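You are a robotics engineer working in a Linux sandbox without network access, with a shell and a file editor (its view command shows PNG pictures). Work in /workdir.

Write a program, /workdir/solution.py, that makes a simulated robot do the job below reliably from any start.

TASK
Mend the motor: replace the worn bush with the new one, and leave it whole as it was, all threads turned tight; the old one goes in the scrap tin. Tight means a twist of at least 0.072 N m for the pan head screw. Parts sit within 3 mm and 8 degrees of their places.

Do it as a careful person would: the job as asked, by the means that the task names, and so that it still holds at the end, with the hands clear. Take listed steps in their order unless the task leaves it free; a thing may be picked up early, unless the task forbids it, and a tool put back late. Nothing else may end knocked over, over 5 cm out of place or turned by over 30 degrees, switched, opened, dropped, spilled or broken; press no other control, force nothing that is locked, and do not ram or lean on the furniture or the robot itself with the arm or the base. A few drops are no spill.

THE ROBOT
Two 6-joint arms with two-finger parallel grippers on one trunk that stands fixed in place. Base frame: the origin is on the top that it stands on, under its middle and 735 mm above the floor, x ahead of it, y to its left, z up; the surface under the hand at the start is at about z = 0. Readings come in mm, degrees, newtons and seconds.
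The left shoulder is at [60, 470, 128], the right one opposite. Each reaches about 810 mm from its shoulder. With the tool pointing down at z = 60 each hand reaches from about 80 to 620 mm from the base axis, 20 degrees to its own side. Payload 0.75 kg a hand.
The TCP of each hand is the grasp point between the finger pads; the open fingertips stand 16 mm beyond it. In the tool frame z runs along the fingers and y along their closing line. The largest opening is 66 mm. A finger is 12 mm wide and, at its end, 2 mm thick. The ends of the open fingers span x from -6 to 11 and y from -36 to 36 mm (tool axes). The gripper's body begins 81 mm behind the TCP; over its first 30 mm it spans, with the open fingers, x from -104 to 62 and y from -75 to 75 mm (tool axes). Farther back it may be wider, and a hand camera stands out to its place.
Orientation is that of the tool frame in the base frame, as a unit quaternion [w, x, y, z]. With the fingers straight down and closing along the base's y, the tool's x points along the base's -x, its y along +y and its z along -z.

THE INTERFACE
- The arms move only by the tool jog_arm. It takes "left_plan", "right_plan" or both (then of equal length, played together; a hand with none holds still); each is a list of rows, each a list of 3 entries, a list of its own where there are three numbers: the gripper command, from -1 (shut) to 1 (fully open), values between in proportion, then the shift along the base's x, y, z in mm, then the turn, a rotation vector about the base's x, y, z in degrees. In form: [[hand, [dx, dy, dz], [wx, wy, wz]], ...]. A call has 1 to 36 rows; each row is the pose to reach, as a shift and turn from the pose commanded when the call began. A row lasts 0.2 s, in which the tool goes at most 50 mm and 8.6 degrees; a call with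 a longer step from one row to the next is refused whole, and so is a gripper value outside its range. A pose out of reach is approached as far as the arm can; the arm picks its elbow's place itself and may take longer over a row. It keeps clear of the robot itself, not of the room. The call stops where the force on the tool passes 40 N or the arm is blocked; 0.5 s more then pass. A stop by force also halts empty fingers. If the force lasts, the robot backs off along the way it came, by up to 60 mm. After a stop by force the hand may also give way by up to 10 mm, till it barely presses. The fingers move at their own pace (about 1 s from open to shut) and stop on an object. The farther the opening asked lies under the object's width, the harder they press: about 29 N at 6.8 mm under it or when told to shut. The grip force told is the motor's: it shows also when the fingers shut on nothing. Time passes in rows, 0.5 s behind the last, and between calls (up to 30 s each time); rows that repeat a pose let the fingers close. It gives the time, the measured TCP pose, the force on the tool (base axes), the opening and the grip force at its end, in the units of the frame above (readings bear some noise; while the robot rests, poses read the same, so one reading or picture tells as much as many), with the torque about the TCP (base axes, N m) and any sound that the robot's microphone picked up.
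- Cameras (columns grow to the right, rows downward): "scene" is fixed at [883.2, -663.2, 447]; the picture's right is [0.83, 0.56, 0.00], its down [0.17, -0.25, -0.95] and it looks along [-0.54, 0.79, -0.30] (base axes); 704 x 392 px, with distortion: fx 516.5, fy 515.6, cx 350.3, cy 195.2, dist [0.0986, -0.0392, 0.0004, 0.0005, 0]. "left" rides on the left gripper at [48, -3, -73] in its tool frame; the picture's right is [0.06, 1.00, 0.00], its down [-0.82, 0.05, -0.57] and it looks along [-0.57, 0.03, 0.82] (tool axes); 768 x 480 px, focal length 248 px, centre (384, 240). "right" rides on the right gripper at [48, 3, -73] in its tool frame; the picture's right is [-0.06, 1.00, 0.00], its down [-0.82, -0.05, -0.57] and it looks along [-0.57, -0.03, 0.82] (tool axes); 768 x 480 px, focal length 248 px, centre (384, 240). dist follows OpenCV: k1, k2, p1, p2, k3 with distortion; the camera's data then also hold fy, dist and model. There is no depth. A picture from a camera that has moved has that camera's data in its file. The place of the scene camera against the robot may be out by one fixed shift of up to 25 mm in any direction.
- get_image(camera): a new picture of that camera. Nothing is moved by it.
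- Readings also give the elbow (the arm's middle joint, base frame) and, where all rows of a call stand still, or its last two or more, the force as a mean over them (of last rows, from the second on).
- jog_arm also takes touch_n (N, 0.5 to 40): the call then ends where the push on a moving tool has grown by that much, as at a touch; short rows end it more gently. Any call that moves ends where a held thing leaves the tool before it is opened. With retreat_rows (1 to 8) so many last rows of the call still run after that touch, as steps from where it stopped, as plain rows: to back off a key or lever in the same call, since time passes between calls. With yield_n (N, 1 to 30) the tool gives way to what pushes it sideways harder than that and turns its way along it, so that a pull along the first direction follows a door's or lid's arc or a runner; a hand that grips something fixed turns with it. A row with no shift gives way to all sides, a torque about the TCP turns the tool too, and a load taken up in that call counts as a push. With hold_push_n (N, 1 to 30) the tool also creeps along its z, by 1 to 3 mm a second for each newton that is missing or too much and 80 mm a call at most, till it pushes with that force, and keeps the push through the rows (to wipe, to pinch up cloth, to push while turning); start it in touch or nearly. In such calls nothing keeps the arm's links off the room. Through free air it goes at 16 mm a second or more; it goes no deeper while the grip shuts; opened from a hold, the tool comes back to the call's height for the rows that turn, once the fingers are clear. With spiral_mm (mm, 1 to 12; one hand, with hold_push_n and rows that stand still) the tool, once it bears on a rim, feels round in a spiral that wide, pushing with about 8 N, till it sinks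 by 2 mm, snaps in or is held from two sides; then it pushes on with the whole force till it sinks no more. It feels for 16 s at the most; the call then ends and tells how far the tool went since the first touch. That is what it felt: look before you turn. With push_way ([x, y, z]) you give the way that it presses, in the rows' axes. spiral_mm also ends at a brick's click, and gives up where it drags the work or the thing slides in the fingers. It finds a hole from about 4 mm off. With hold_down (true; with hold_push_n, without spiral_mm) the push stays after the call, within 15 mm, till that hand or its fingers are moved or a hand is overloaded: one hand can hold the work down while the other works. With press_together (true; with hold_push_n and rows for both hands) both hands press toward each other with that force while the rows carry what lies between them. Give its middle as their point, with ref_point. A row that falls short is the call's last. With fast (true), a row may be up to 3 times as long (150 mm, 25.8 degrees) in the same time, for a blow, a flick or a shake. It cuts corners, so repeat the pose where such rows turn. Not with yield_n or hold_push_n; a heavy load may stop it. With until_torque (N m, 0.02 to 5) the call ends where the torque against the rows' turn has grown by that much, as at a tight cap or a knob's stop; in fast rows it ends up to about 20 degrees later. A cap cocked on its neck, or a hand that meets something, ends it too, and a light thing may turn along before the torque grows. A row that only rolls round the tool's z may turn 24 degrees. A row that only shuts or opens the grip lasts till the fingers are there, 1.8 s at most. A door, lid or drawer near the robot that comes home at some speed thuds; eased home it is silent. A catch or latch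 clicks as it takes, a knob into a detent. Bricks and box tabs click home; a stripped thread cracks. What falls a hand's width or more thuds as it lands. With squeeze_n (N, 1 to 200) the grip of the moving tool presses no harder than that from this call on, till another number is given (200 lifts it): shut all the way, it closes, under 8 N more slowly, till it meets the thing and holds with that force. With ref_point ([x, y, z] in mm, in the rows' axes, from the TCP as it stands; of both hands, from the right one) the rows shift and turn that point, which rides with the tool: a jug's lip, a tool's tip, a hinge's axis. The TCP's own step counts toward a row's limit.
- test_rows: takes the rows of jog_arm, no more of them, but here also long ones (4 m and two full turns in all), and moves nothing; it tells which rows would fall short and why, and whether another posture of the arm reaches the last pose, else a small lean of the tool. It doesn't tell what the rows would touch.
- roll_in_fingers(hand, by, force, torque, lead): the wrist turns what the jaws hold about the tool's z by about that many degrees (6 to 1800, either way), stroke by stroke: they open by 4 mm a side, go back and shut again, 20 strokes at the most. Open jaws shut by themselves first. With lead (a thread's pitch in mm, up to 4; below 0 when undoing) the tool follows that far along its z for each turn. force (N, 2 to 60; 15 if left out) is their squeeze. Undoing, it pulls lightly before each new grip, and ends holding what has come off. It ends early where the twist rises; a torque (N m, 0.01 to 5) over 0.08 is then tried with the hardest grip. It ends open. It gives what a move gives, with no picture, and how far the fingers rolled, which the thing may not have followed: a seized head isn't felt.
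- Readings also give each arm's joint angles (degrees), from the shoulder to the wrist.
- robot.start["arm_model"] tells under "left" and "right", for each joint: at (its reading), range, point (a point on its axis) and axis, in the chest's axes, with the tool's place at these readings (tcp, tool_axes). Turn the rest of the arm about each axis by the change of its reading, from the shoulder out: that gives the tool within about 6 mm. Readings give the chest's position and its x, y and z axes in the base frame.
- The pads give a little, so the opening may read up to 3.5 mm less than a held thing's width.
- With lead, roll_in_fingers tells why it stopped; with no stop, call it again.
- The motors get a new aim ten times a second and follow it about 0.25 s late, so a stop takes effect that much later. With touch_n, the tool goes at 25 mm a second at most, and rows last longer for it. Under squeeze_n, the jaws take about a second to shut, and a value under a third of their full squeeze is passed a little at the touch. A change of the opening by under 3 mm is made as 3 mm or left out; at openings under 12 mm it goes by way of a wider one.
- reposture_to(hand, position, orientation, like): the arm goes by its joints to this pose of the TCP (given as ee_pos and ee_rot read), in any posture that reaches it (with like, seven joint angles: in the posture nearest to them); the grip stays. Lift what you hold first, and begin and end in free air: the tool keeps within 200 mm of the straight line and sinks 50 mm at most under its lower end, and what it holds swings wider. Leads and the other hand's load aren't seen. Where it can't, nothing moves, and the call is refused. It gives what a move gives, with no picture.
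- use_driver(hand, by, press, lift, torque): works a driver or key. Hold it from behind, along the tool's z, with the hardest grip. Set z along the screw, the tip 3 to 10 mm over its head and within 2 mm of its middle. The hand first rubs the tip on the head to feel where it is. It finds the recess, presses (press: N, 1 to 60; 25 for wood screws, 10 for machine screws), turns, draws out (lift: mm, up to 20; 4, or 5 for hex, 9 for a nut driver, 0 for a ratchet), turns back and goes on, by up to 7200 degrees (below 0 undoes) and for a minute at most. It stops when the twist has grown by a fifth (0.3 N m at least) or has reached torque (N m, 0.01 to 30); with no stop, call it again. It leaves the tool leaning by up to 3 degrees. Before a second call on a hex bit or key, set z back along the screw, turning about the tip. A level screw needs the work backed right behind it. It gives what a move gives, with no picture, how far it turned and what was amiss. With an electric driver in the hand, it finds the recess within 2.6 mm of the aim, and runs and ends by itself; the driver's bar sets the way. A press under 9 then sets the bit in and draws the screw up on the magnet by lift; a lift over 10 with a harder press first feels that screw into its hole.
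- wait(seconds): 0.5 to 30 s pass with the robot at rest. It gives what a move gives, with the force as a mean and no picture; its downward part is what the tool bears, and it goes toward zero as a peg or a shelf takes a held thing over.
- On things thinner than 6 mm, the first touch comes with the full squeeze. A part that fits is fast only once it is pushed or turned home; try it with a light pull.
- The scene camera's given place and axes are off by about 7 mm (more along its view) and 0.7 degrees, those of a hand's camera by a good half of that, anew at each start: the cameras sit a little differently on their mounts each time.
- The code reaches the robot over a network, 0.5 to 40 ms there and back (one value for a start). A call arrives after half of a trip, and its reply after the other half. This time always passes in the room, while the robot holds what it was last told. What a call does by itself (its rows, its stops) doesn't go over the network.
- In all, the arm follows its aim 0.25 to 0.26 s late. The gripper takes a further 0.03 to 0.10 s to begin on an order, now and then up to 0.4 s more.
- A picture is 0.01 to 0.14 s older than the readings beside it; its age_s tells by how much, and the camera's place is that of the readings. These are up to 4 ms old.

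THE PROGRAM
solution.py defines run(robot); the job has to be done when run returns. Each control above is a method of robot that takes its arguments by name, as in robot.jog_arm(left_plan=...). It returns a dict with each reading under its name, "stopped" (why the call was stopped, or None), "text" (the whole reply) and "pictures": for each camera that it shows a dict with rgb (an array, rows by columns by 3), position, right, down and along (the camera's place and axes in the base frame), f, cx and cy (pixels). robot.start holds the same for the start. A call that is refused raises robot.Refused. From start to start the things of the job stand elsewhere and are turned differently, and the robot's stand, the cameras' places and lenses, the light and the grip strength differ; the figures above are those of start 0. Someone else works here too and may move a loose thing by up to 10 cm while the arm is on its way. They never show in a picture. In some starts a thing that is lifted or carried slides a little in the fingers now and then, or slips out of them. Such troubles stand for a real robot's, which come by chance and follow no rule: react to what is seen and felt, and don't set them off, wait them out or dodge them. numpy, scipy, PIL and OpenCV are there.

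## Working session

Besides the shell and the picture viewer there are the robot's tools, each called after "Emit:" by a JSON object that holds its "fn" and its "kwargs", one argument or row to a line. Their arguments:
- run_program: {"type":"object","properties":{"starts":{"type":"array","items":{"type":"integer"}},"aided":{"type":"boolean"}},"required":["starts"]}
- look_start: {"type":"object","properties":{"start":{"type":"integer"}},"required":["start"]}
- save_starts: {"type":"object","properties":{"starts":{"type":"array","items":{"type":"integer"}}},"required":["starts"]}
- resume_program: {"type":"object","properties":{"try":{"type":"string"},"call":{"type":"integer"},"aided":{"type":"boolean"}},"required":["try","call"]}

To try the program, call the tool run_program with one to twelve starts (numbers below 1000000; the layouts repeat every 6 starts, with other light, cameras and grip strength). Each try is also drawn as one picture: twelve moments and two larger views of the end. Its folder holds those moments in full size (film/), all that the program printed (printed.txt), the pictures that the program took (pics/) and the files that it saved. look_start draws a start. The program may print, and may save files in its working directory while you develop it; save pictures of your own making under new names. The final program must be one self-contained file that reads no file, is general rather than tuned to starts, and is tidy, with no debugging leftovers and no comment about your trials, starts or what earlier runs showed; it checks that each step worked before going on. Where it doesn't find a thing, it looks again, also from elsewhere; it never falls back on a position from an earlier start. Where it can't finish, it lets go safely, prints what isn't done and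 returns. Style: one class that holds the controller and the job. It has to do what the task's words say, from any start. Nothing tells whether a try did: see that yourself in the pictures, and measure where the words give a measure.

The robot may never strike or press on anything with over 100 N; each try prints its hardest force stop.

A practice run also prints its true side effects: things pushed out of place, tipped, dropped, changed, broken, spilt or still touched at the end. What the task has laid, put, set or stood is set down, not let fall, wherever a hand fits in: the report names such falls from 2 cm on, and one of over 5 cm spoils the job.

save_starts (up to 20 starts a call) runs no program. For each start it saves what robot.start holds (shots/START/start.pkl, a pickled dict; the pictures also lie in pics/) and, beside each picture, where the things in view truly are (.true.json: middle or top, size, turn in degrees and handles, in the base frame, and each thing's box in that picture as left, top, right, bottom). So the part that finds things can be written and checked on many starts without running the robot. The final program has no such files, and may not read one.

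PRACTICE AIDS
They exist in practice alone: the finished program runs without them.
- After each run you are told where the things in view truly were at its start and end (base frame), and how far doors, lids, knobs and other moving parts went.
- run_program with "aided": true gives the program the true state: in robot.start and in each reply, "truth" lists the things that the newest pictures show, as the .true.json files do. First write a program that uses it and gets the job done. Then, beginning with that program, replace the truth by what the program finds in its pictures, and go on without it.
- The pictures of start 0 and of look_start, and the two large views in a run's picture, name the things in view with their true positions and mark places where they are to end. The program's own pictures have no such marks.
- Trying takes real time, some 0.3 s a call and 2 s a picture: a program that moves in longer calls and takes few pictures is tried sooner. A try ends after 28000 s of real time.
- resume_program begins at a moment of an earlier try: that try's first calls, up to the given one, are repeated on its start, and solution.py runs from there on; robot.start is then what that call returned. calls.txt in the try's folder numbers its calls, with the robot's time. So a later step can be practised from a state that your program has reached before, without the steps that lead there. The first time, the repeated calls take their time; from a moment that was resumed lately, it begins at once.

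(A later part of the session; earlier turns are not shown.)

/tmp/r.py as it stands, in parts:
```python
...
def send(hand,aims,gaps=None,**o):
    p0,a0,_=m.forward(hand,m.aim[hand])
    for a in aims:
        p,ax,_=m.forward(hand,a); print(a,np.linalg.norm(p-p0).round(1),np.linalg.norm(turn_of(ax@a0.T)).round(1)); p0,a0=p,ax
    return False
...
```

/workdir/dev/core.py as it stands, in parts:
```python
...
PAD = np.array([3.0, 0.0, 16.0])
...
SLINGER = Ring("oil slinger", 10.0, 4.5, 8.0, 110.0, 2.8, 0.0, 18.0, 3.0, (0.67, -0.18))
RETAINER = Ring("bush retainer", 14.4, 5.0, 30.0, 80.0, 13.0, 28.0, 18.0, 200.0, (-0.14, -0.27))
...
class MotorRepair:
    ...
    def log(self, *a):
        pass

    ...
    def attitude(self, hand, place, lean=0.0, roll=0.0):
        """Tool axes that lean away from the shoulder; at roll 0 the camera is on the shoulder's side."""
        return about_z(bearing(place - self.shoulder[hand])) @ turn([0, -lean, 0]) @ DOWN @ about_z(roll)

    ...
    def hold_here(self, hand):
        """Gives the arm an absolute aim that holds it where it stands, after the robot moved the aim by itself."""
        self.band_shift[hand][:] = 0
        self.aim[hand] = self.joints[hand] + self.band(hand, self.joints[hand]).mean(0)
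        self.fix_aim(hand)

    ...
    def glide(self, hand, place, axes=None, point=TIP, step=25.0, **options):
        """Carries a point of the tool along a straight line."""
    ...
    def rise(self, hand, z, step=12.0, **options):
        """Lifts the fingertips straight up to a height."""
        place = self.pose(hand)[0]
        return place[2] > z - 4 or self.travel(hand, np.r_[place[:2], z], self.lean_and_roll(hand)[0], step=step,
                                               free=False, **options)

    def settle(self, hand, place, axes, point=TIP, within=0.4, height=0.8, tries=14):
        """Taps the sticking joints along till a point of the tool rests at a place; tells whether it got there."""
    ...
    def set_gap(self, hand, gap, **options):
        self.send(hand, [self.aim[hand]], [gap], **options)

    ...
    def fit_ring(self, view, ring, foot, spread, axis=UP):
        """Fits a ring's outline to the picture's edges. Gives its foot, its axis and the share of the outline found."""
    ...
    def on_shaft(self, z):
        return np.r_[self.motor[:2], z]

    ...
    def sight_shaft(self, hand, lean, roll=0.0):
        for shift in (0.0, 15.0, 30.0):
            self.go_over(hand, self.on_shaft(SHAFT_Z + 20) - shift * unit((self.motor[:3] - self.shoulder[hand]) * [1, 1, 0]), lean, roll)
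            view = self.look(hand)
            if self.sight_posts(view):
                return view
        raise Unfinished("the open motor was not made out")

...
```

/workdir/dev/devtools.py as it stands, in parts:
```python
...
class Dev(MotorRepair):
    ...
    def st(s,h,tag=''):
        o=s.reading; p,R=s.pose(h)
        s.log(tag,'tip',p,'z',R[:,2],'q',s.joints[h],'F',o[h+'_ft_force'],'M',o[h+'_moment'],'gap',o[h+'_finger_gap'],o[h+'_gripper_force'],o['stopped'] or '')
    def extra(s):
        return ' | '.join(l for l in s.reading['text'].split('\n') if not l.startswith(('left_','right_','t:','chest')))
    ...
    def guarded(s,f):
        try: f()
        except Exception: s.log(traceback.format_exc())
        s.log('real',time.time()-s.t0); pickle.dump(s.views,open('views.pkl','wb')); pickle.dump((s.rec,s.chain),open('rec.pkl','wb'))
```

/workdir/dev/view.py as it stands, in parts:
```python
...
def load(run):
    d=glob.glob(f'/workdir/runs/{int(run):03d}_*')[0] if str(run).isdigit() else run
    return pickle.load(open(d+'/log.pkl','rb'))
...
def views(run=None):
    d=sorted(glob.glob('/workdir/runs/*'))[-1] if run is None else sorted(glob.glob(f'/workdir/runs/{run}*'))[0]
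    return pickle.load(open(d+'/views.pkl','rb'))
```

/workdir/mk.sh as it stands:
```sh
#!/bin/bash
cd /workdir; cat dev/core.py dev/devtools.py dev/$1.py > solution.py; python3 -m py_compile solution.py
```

```bash
cd /workdir; for n in 33 39 41; do grep -A1 -E "CHECKPOINT (capoff|off0|off1|off2|on)" runs/050_start$n/log.txt | grep TRUTH | sed "s/('er motor[^)]*)//" | cut -c1-250 | grep -v "end cap"; done | python3 -c "
import sys,re
for l in sys.stdin: print(l.split()[0],[(a,c,t) for a,b,c,t in re.findall(r\"\('(.{8})', \[(4[23]\d\.\d, -[45]\d\.\d), (\d+\.\d)\], (\d+)\)\",l)])"; python3 - <<'E'
import pickle,json
V=pickle.load(open('/workdir/runs/050_start41/views.pkl','rb'))
for v in V:
    T=[(t['name'],t['centre'][2],t.get('size'),t['tilt']) for t in v['truth'] or [] if 'centre' in t and abs(t['centre'][0]-430)<8 and abs(t['centre'][1]+50)<8 and 'cap' not in t['name']]
    if T and 330<v['n']<610: print(v['n'],T)
E
```

```text
[440 [('retainer', '95.0', '0')]
[471 [('elt ring', '104.0', '0'), ('orn bush', '90.0', '0')]
[504 []
[631 [('new bush', '90.0', '0')]
[674 [('new bush', '90.0', '0'), ('elt ring', '104.0', '0')]
[708 [('new bush', '90.0', '0'), ('elt ring', '104.0', '0'), ('retainer', '96.0', '0')]
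[744 [('new bush', '90.0', '0'), ('elt ring', '104.0', '0'), (' slinger', '115.0', '0'), ('retainer', '96.0', '0')]
[334 [('retainer', '95.0', '0')]
[365 [('elt ring', '104.0', '0'), ('orn bush', '90.0', '0')]
[395 []
[502 [('new bush', '90.0', '0')]
[534 [('new bush', '90.0', '0'), ('elt ring', '104.0', '0')]
[569 [('new bush', '90.0', '0'), ('elt ring', '104.0', '0'), ('retainer', '96.0', '0')]
[596 [('new bush', '90.0', '0'), ('elt ring', '104.0', '0'), (' slinger', '115.0', '0'), ('retainer', '96.0', '0')]
[340 [('retainer', '95.0', '0')]
[371 []
[399 []
[508 [('new bush', '90.0', '0')]
[538 [('new bush', '90.0', '0'), ('elt ring', '104.0', '0')]
[574 [('new bush', '90.0', '0'), ('elt ring', '104.0', '0'), ('retainer', '96.0', '0')]
[604 [('new bush', '90.0', '0'), ('elt ring', '104.0', '0'), (' slinger', '115.0', '0'), ('retainer', '96.0', '0')]
340 [('bush retainer', 95.0, [29.0, 28.0, 30.0], 0)]
346 [('bush retainer', 95.0, [29.0, 28.0, 30.0], 0)]
360 [('bush retainer', 95.0, [29.0, 28.0, 30.0], 0)]
377 [('oil felt ring', 104.0, [22.0, 21.0, 8.0], 0), ('worn bush', 90.0, [16.0, 15.0, 20.0], 0)]
389 [('oil felt ring', 104.0, [22.0, 21.0, 8.0], 1), ('worn bush', 90.0, [16.0, 15.0, 20.0], 0)]
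405 [('worn bush', 90.0, [16.0, 15.0, 20.0], 0)]
414 [('worn bush', 90.0, [16.0, 15.0, 20.0], 0)]
492 [('new bush', 186.0, [16.0, 15.0, 20.0], 0)]
508 [('new bush', 90.0, [16.0, 15.0, 20.0], 0)]
514 [('new bush', 90.0, [16.0, 15.0, 20.0], 0)]
521 [('new bush', 90.0, [16.0, 15.0, 20.0], 0)]
526 [('new bush', 90.0, [16.0, 15.0, 20.0], 0), ('oil felt ring', 181.0, [22.0, 21.0, 8.0], 1)]
538 [('new bush', 90.0, [16.0, 15.0, 20.0], 0), ('oil felt ring', 104.0, [22.0, 21.0, 8.0], 0)]
544 [('new bush', 90.0, [16.0, 15.0, 20.0], 0), ('oil felt ring', 104.0, [22.0, 21.0, 8.0], 0)]
551 [('new bush', 90.0, [16.0, 15.0, 20.0], 0), ('oil felt ring', 104.0, [22.0, 21.0, 8.0], 0)]
555 [('new bush', 90.0, [16.0, 15.0, 20.0], 0), ('oil felt ring', 104.0, [22.0, 21.0, 8.0], 0), ('bush retainer', 191.0, [29.0, 28.0, 30.0], 1)]
574 [('new bush', 90.0, [16.0, 15.0, 20.0], 0), ('oil felt ring', 104.0, [22.0, 21.0, 8.0], 0), ('bush retainer', 96.0, [29.0, 28.0, 30.0], 0)]
580 [('new bush', 90.0, [16.0, 15.0, 20.0], 0), ('oil felt ring', 104.0, [22.0, 21.0, 8.0], 0), ('bush retainer', 96.0, [29.0, 28.0, 30.0], 0)]
586 [('new bush', 90.0, [16.0, 15.0, 20.0], 0), ('oil felt ring', 104.0, [22.0, 21.0, 8.0], 0), ('bush retainer', 96.0, [29.0, 28.0, 30.0], 0)]
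590 [('new bush', 90.0, [16.0, 15.0, 20.0], 0), ('oil felt ring', 104.0, [22.0, 21.0, 8.0], 0), ('oil slinger', 176.0, [20.0, 19.0, 8.0], 1), ('bush retainer', 96.0, [29.0, 28.0, 30.0], 0)]
604 [('new bush', 90.0, [16.0, 15.0, 20.0], 0), ('oil felt ring', 104.0, [22.0, 21.0, 8.0], 0), ('oil slinger', 115.0, [20.0, 19.0, 8.0], 0), ('bush retainer', 96.0, [29.0, 28.0, 30.0], 0)]
609 [('new bush', 90.0, [16.0, 15.0, 20.0], 0), ('oil felt ring', 104.0, [22.0, 21.0, 8.0], 0), ('oil slinger', 115.0, [20.0, 19.0, 8.0], 0), ('bush retainer', 96.0, [29.0, 28.0, 30.0], 0)]
```

```bash
cd /workdir; cat > dev/exp27.py <<'E'
def run(robot):
    s=Dev(robot,'/workdir/runs/041_start3/ck_on3.pkl'); s.guarded(lambda: go(s))
def T(s): return [(t['name'][-8:],t['centre'],t['tilt']) for t in s.robot.truth or [] if 'centre' in t and any(k in t['name'] for k in ('felt','retainer','slinger','new bush'))]
def measure(s):
    v=s.sight_shaft('right',18)
    s.log('FIT',[(r.name,round(s.fit_ring(v,r,s.on_shaft(r.seat),[0.3,0.3,4,0.01,0.01])[0][2]-r.seat,2)) for r in (RETAINER,SLINGER)],T(s))
def go(s):
    h='right'; measure(s)
    s.set_gap(h,22.5)
    axes=s.attitude(h,s.on_shaft(112),10)
    s.glide(h,s.on_shaft(123),axes,PAD,step=10); s.settle(h,s.on_shaft(123),axes,PAD,within=0.6,height=3); s.st(h)
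    s.glide(h,s.on_shaft(110),axes,PAD,step=3,free=False); s.st(h)
    a=s.aim[h].copy()
    for k in range(7):
        a=a.copy(); a[1]+=1.0; ok=s.send(h,[a,a,a]); s.st(h,'press %d'%k); s.log(s.extra()[-200:])
        if not ok or s.reading['right_ft_force'][2]>30: break
    s.hold_here(h); s.rise(h,150); measure(s)
E
./mk.sh exp27
```

```text
(no output)
```

Emit:
{"fn": "resume_program", "kwargs": {
  "try": "041_start3",
  "call": 640,
  "aided": true
}}

```text
start 3: the program ran to its end; ended at 1247 s after 21 calls; force stops 1, the hardest at 40 N; side effects: none; picture: runs/051_start3/film.png
truly, at the start (base frame, mm): new bush middle [480.0, 100.0, 22.0], turned 90.0 degrees; vented end cap middle [430.0, -50.0, 104.0], turned 90.0 degrees; pan head screw middle [405.0, -75.0, 110.0], turned 90.0 degrees; pan head screw middle [455.0, -75.0, 110.0], turned 90.0 degrees; pan head screw middle [455.0, -24.0, 110.0], turned 90.0 degrees; scrap tin top [390.0, 250.0, 16.0], turned 90.0 degrees; motor leaflet middle [180.0, -73.0, 133.0], turned 88.0 degrees; customer motor middle [415.0, -50.0, 87.0], turned 90.0 degrees; scrap tin middle [390.0, 250.0, 23.0], turned 90.0 degrees; motor service board middle [460.0, -50.0, 19.0], turned 90.0 degrees; service screwdriver middle [560.0, 240.0, 27.0], turned -90.0 degrees
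truly, at the end (base frame, mm): oil slinger middle [429.0, -50.0, 114.0], turned 83.0 degrees; vented end cap middle [478.0, -279.0, 42.0], turned 70.0 degrees; bush retainer middle [430.0, -49.0, 95.0], turned 94.0 degrees; pan head screw middle [446.0, -294.0, 48.0], turned 151.0 degrees; pan head screw middle [512.0, -264.0, 48.0], turned 95.0 degrees; worn bush middle [390.0, 252.0, 26.0], turned 124.0 degrees; scrap tin top [390.0, 250.0, 16.0], turned 90.0 degrees; customer motor middle [415.0, -50.0, 87.0], turned 90.0 degrees; motor service board middle [460.0, -50.0, 19.0], turned 90.0 degrees; scrap tin middle [390.0, 250.0, 23.0], turned 90.0 degrees; motor leaflet middle [180.0, -73.0, 133.0], turned 88.0 degrees; service screwdriver middle [560.0, 240.0, 27.0], turned -90.0 degrees
```

```bash
cd /workdir; ./L 240 | grep -v settled
```

```text
[643 1228s] posts 3 [ 0.1   0.01 -0.01] [-0.04 -0.08 -0.04  0.07  0.08  0.  ]
[643 1228s] FIT [('bush retainer', np.float64(2.18)), ('oil slinger', np.float64(1.5))] [(' slinger', [429.0, -50.0, 115.0], 0), ('retainer', [430.0, -50.0, 96.0], 0)]
[649 1235s]  tip [440.71 -44.98 121.52] z [ 0.12  0.13 -0.98] q [46.8  37.48 51.51  2.41 84.52  0.12] F [-2.4, -2.4, -1.9] M [0.04, 0.03, -0.04] gap 22.9 0.1 
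[650 1237s]  tip [440.78 -42.15 113.18] z [ 0.12  0.14 -0.98] q [46.81 38.3  51.61  2.9  83.8   0.21] F [-0.8, -1.6, 5.3] M [-0.15, 0.03, -0.06] gap 22.9 0.3 
[651 1238s] press 0 tip [441.02 -42.09 112.94] z [ 0.12  0.14 -0.98] q [46.8  38.33 51.61  2.89 83.74  0.2 ] F [-1.8, -3.5, 13.2] M [-0.19, 0.07, 0.01] gap 22.9 0.4 
[651 1238s] right joints allow a turn about the tool's z of: [170.0, -170.0]
[652 1239s] press 1 tip [441.12 -41.88 112.87] z [ 0.12  0.14 -0.98] q [46.8  38.38 51.54  2.89 83.75  0.2 ] F [-5.2, -5.6, 17.7] M [-0.24, 0.12, 0.0] gap 22.9 0.1 
[652 1239s] right joints allow a turn about the tool's z of: [170.0, -170.0]
[653 1240s] press 2 tip [441.12 -42.09 111.95] z [ 0.11  0.13 -0.98] q [46.78 38.51 51.47  2.9  83.86  0.21] F [-7.7, -9.4, 24.3] M [-0.22, 0.05, -0.01] gap 22.9 0.2 
[653 1240s] right joints allow a turn about the tool's z of: [170.0, -170.0] | heard: snap
[654 1241s] press 3 tip [441.06 -42.14 111.87] z [ 0.11  0.13 -0.98] q [46.78 38.55 51.4   2.91 83.94  0.21] F [-11.6, -12.9, 27.3] M [-0.28, -0.07, -0.05] gap 22.9 0.3 
[654 1241s] right joints allow a turn about the tool's z of: [170.0, -170.0]
[655 1242s] STOP stopped in row 3 (right hand): the force on the tool passed its limit at 40 N (the readings are from after the stop); the commanded pose is now the measured one
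[656 1243s] press 4 tip [441.22 -42.16 111.89] z [ 0.11  0.14 -0.98] q [46.7  38.6  51.31  3.09 84.    0.18] F [0.5, 0.0, -0.1] M [0.03, 0.0, -0.01] gap 22.7 0.1 
[656 1243s] stops so far: 1, the hardest at 40 N
[661 1247s] posts 3 [ 0.16  0.14 -0.  ] [ 0.04 -0.09 -0.06  0.03  0.03  0.06]
[661 1247s] FIT [('bush retainer', np.float64(0.46)), ('oil slinger', np.float64(0.43))] [(' slinger', [429.0, -50.0, 114.0], 0), ('retainer', [430.0, -49.0, 95.0], 0)]
[661 1247s] real 23.59
```

```bash
cd /workdir; head -3 runs/051_start3/calls.txt | cut -c1-200; grep -il "snap\|heard" runs/051_start3/* runs/050_start41/*.txt 2>/dev/null; python3 - <<'E'
import pickle,numpy as np
np.set_printoptions(precision=1,suppress=True,linewidth=200)
st=pickle.load(open('/workdir/runs/050_start41/ck_on2.pkl','rb')); print(list(st['reading'].keys()))
for n in (41,39,33):
    rec,_=pickle.load(open('/workdir/runs/050_start%d/rec.pkl'%n,'rb'))
    print(n,[(r['n'],r['gap'],r['F'][2]) for r in rec if len(r['aims'])>8 and np.ptp(r['aims'][:,0])<1.5 and np.ptp(r['aims'][:,5])<5 and 13<r['gap']<29][:12])
E
```

```text
1 0.8 s reposture_to
2 1.5 s reposture_to
3 4.4 s jog_arm
runs/051_start3/log.txt
['stopped', 'text', 't', 'left_ee_pos', 'left_ee_rot', 'left_ft_force', 'left_mean force', 'left_moment', 'left_finger_gap', 'left_gripper_force', 'left_joint angles', 'left_elbow', 'right_ee_pos', 'right_ee_rot', 'right_ft_force', 'right_mean force', 'right_moment', 'right_finger_gap', 'right_gripper_force', 'right_joint angles', 'right_elbow', 'chest position', 'chest axes', 'truth']
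41 [(331, 18.9, -1.7), (333, 18.9, 0.5), (361, 28.0, -1.9), (364, 28.0, 1.3), (390, 19.9, -2.0), (392, 19.9, 1.6), (415, 14.3, -3.3), (418, 14.3, 1.4), (489, 14.7, -2.4), (501, 14.7, 1.4), (502, 14.7, 0.8), (522, 19.9, -2.1)]
39 [(325, 18.8, -2.2), (327, 18.8, 1.2), (355, 27.9, -2.5), (358, 27.9, 0.8), (385, 20.7, -2.1), (388, 20.7, 1.0), (410, 14.6, -2.7), (413, 14.6, 0.5), (488, 14.8, -3.3), (495, 14.8, 0.8), (496, 14.8, 1.6), (516, 20.3, -1.0)]
33 [(431, 19.4, -2.5), (433, 19.4, 1.2), (461, 28.1, -3.4), (464, 27.7, 1.0), (494, 20.2, -0.3), (497, 20.2, 0.8), (520, 14.4, -1.9), (523, 14.4, 1.0), (606, 14.8, -2.0), (623, 14.8, 4.1), (624, 14.8, 1.3), (625, 14.8, 1.6)]
```

View /workdir/start0/pics/000_scene.png

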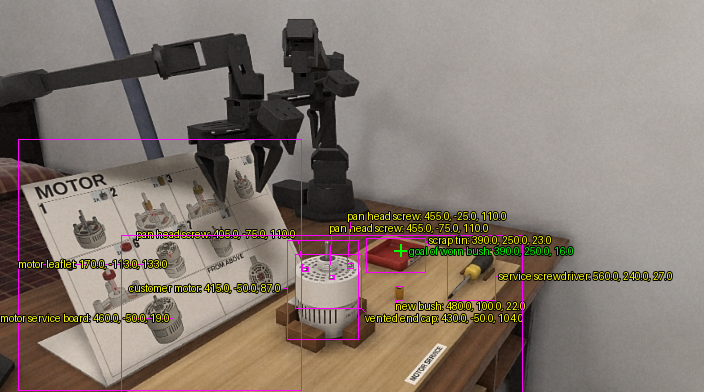

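```bash
cd /workdir && ls && wc -l dev/*.py && cat mk.sh
```

```text
L
__pycache__
dev
mk.sh
pics
runs
shots
solution.py
start0
     9 dev/an1.py
    18 dev/an10.py
    21 dev/an11.py
    11 dev/an12.py
    29 dev/an13.py
    17 dev/an14.py
    35 dev/an15.py
     9 dev/an16.py
    20 dev/an17.py
    32 dev/an18.py
    14 dev/an19.py
    58 dev/an2.py
    18 dev/an20.py
    14 dev/an21.py
    28 dev/an3.py
    16 dev/an4.py
    52 dev/an5.py
    28 dev/an6.py
     7 dev/an7.py
    17 dev/an8.py
    23 dev/an9.py
    25 dev/base0.py
    39 dev/base1.py
  1158 dev/core.py
   565 dev/core_v1.py
   835 dev/core_v2.py
  1103 dev/core_v3.py
  1158 dev/core_v4.py
    49 dev/devtools.py
    24 dev/exp1.py
    16 dev/exp10.py
     9 dev/exp11.py
    22 dev/exp12.py
    31 dev/exp13.py
    30 dev/exp14.py
    19 dev/exp15.py
    46 dev/exp16.py
    20 dev/exp17.py
    30 dev/exp18.py
    40 dev/exp19.py
    23 dev/exp2.py
    25 dev/exp20.py
    29 dev/exp21.py
    17 dev/exp22.py
    34 dev/exp23.py
    12 dev/exp24.py
    51 dev/exp25.py
    22 dev/exp26.py
    17 dev/exp27.py
    22 dev/exp3.py
    23 dev/exp4.py
    17 dev/exp5.py
    23 dev/exp6.py
    19 dev/exp7.py
    16 dev/exp8.py
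    37 dev/exp9.py
    38 dev/full.py
    35 dev/kin.py
    20 dev/view.py
    64 dev/vis.py
  6239 total
#!/bin/bash
cd /workdir; cat dev/core.py dev/devtools.py dev/$1.py > solution.py; python3 -m py_compile solution.py
```

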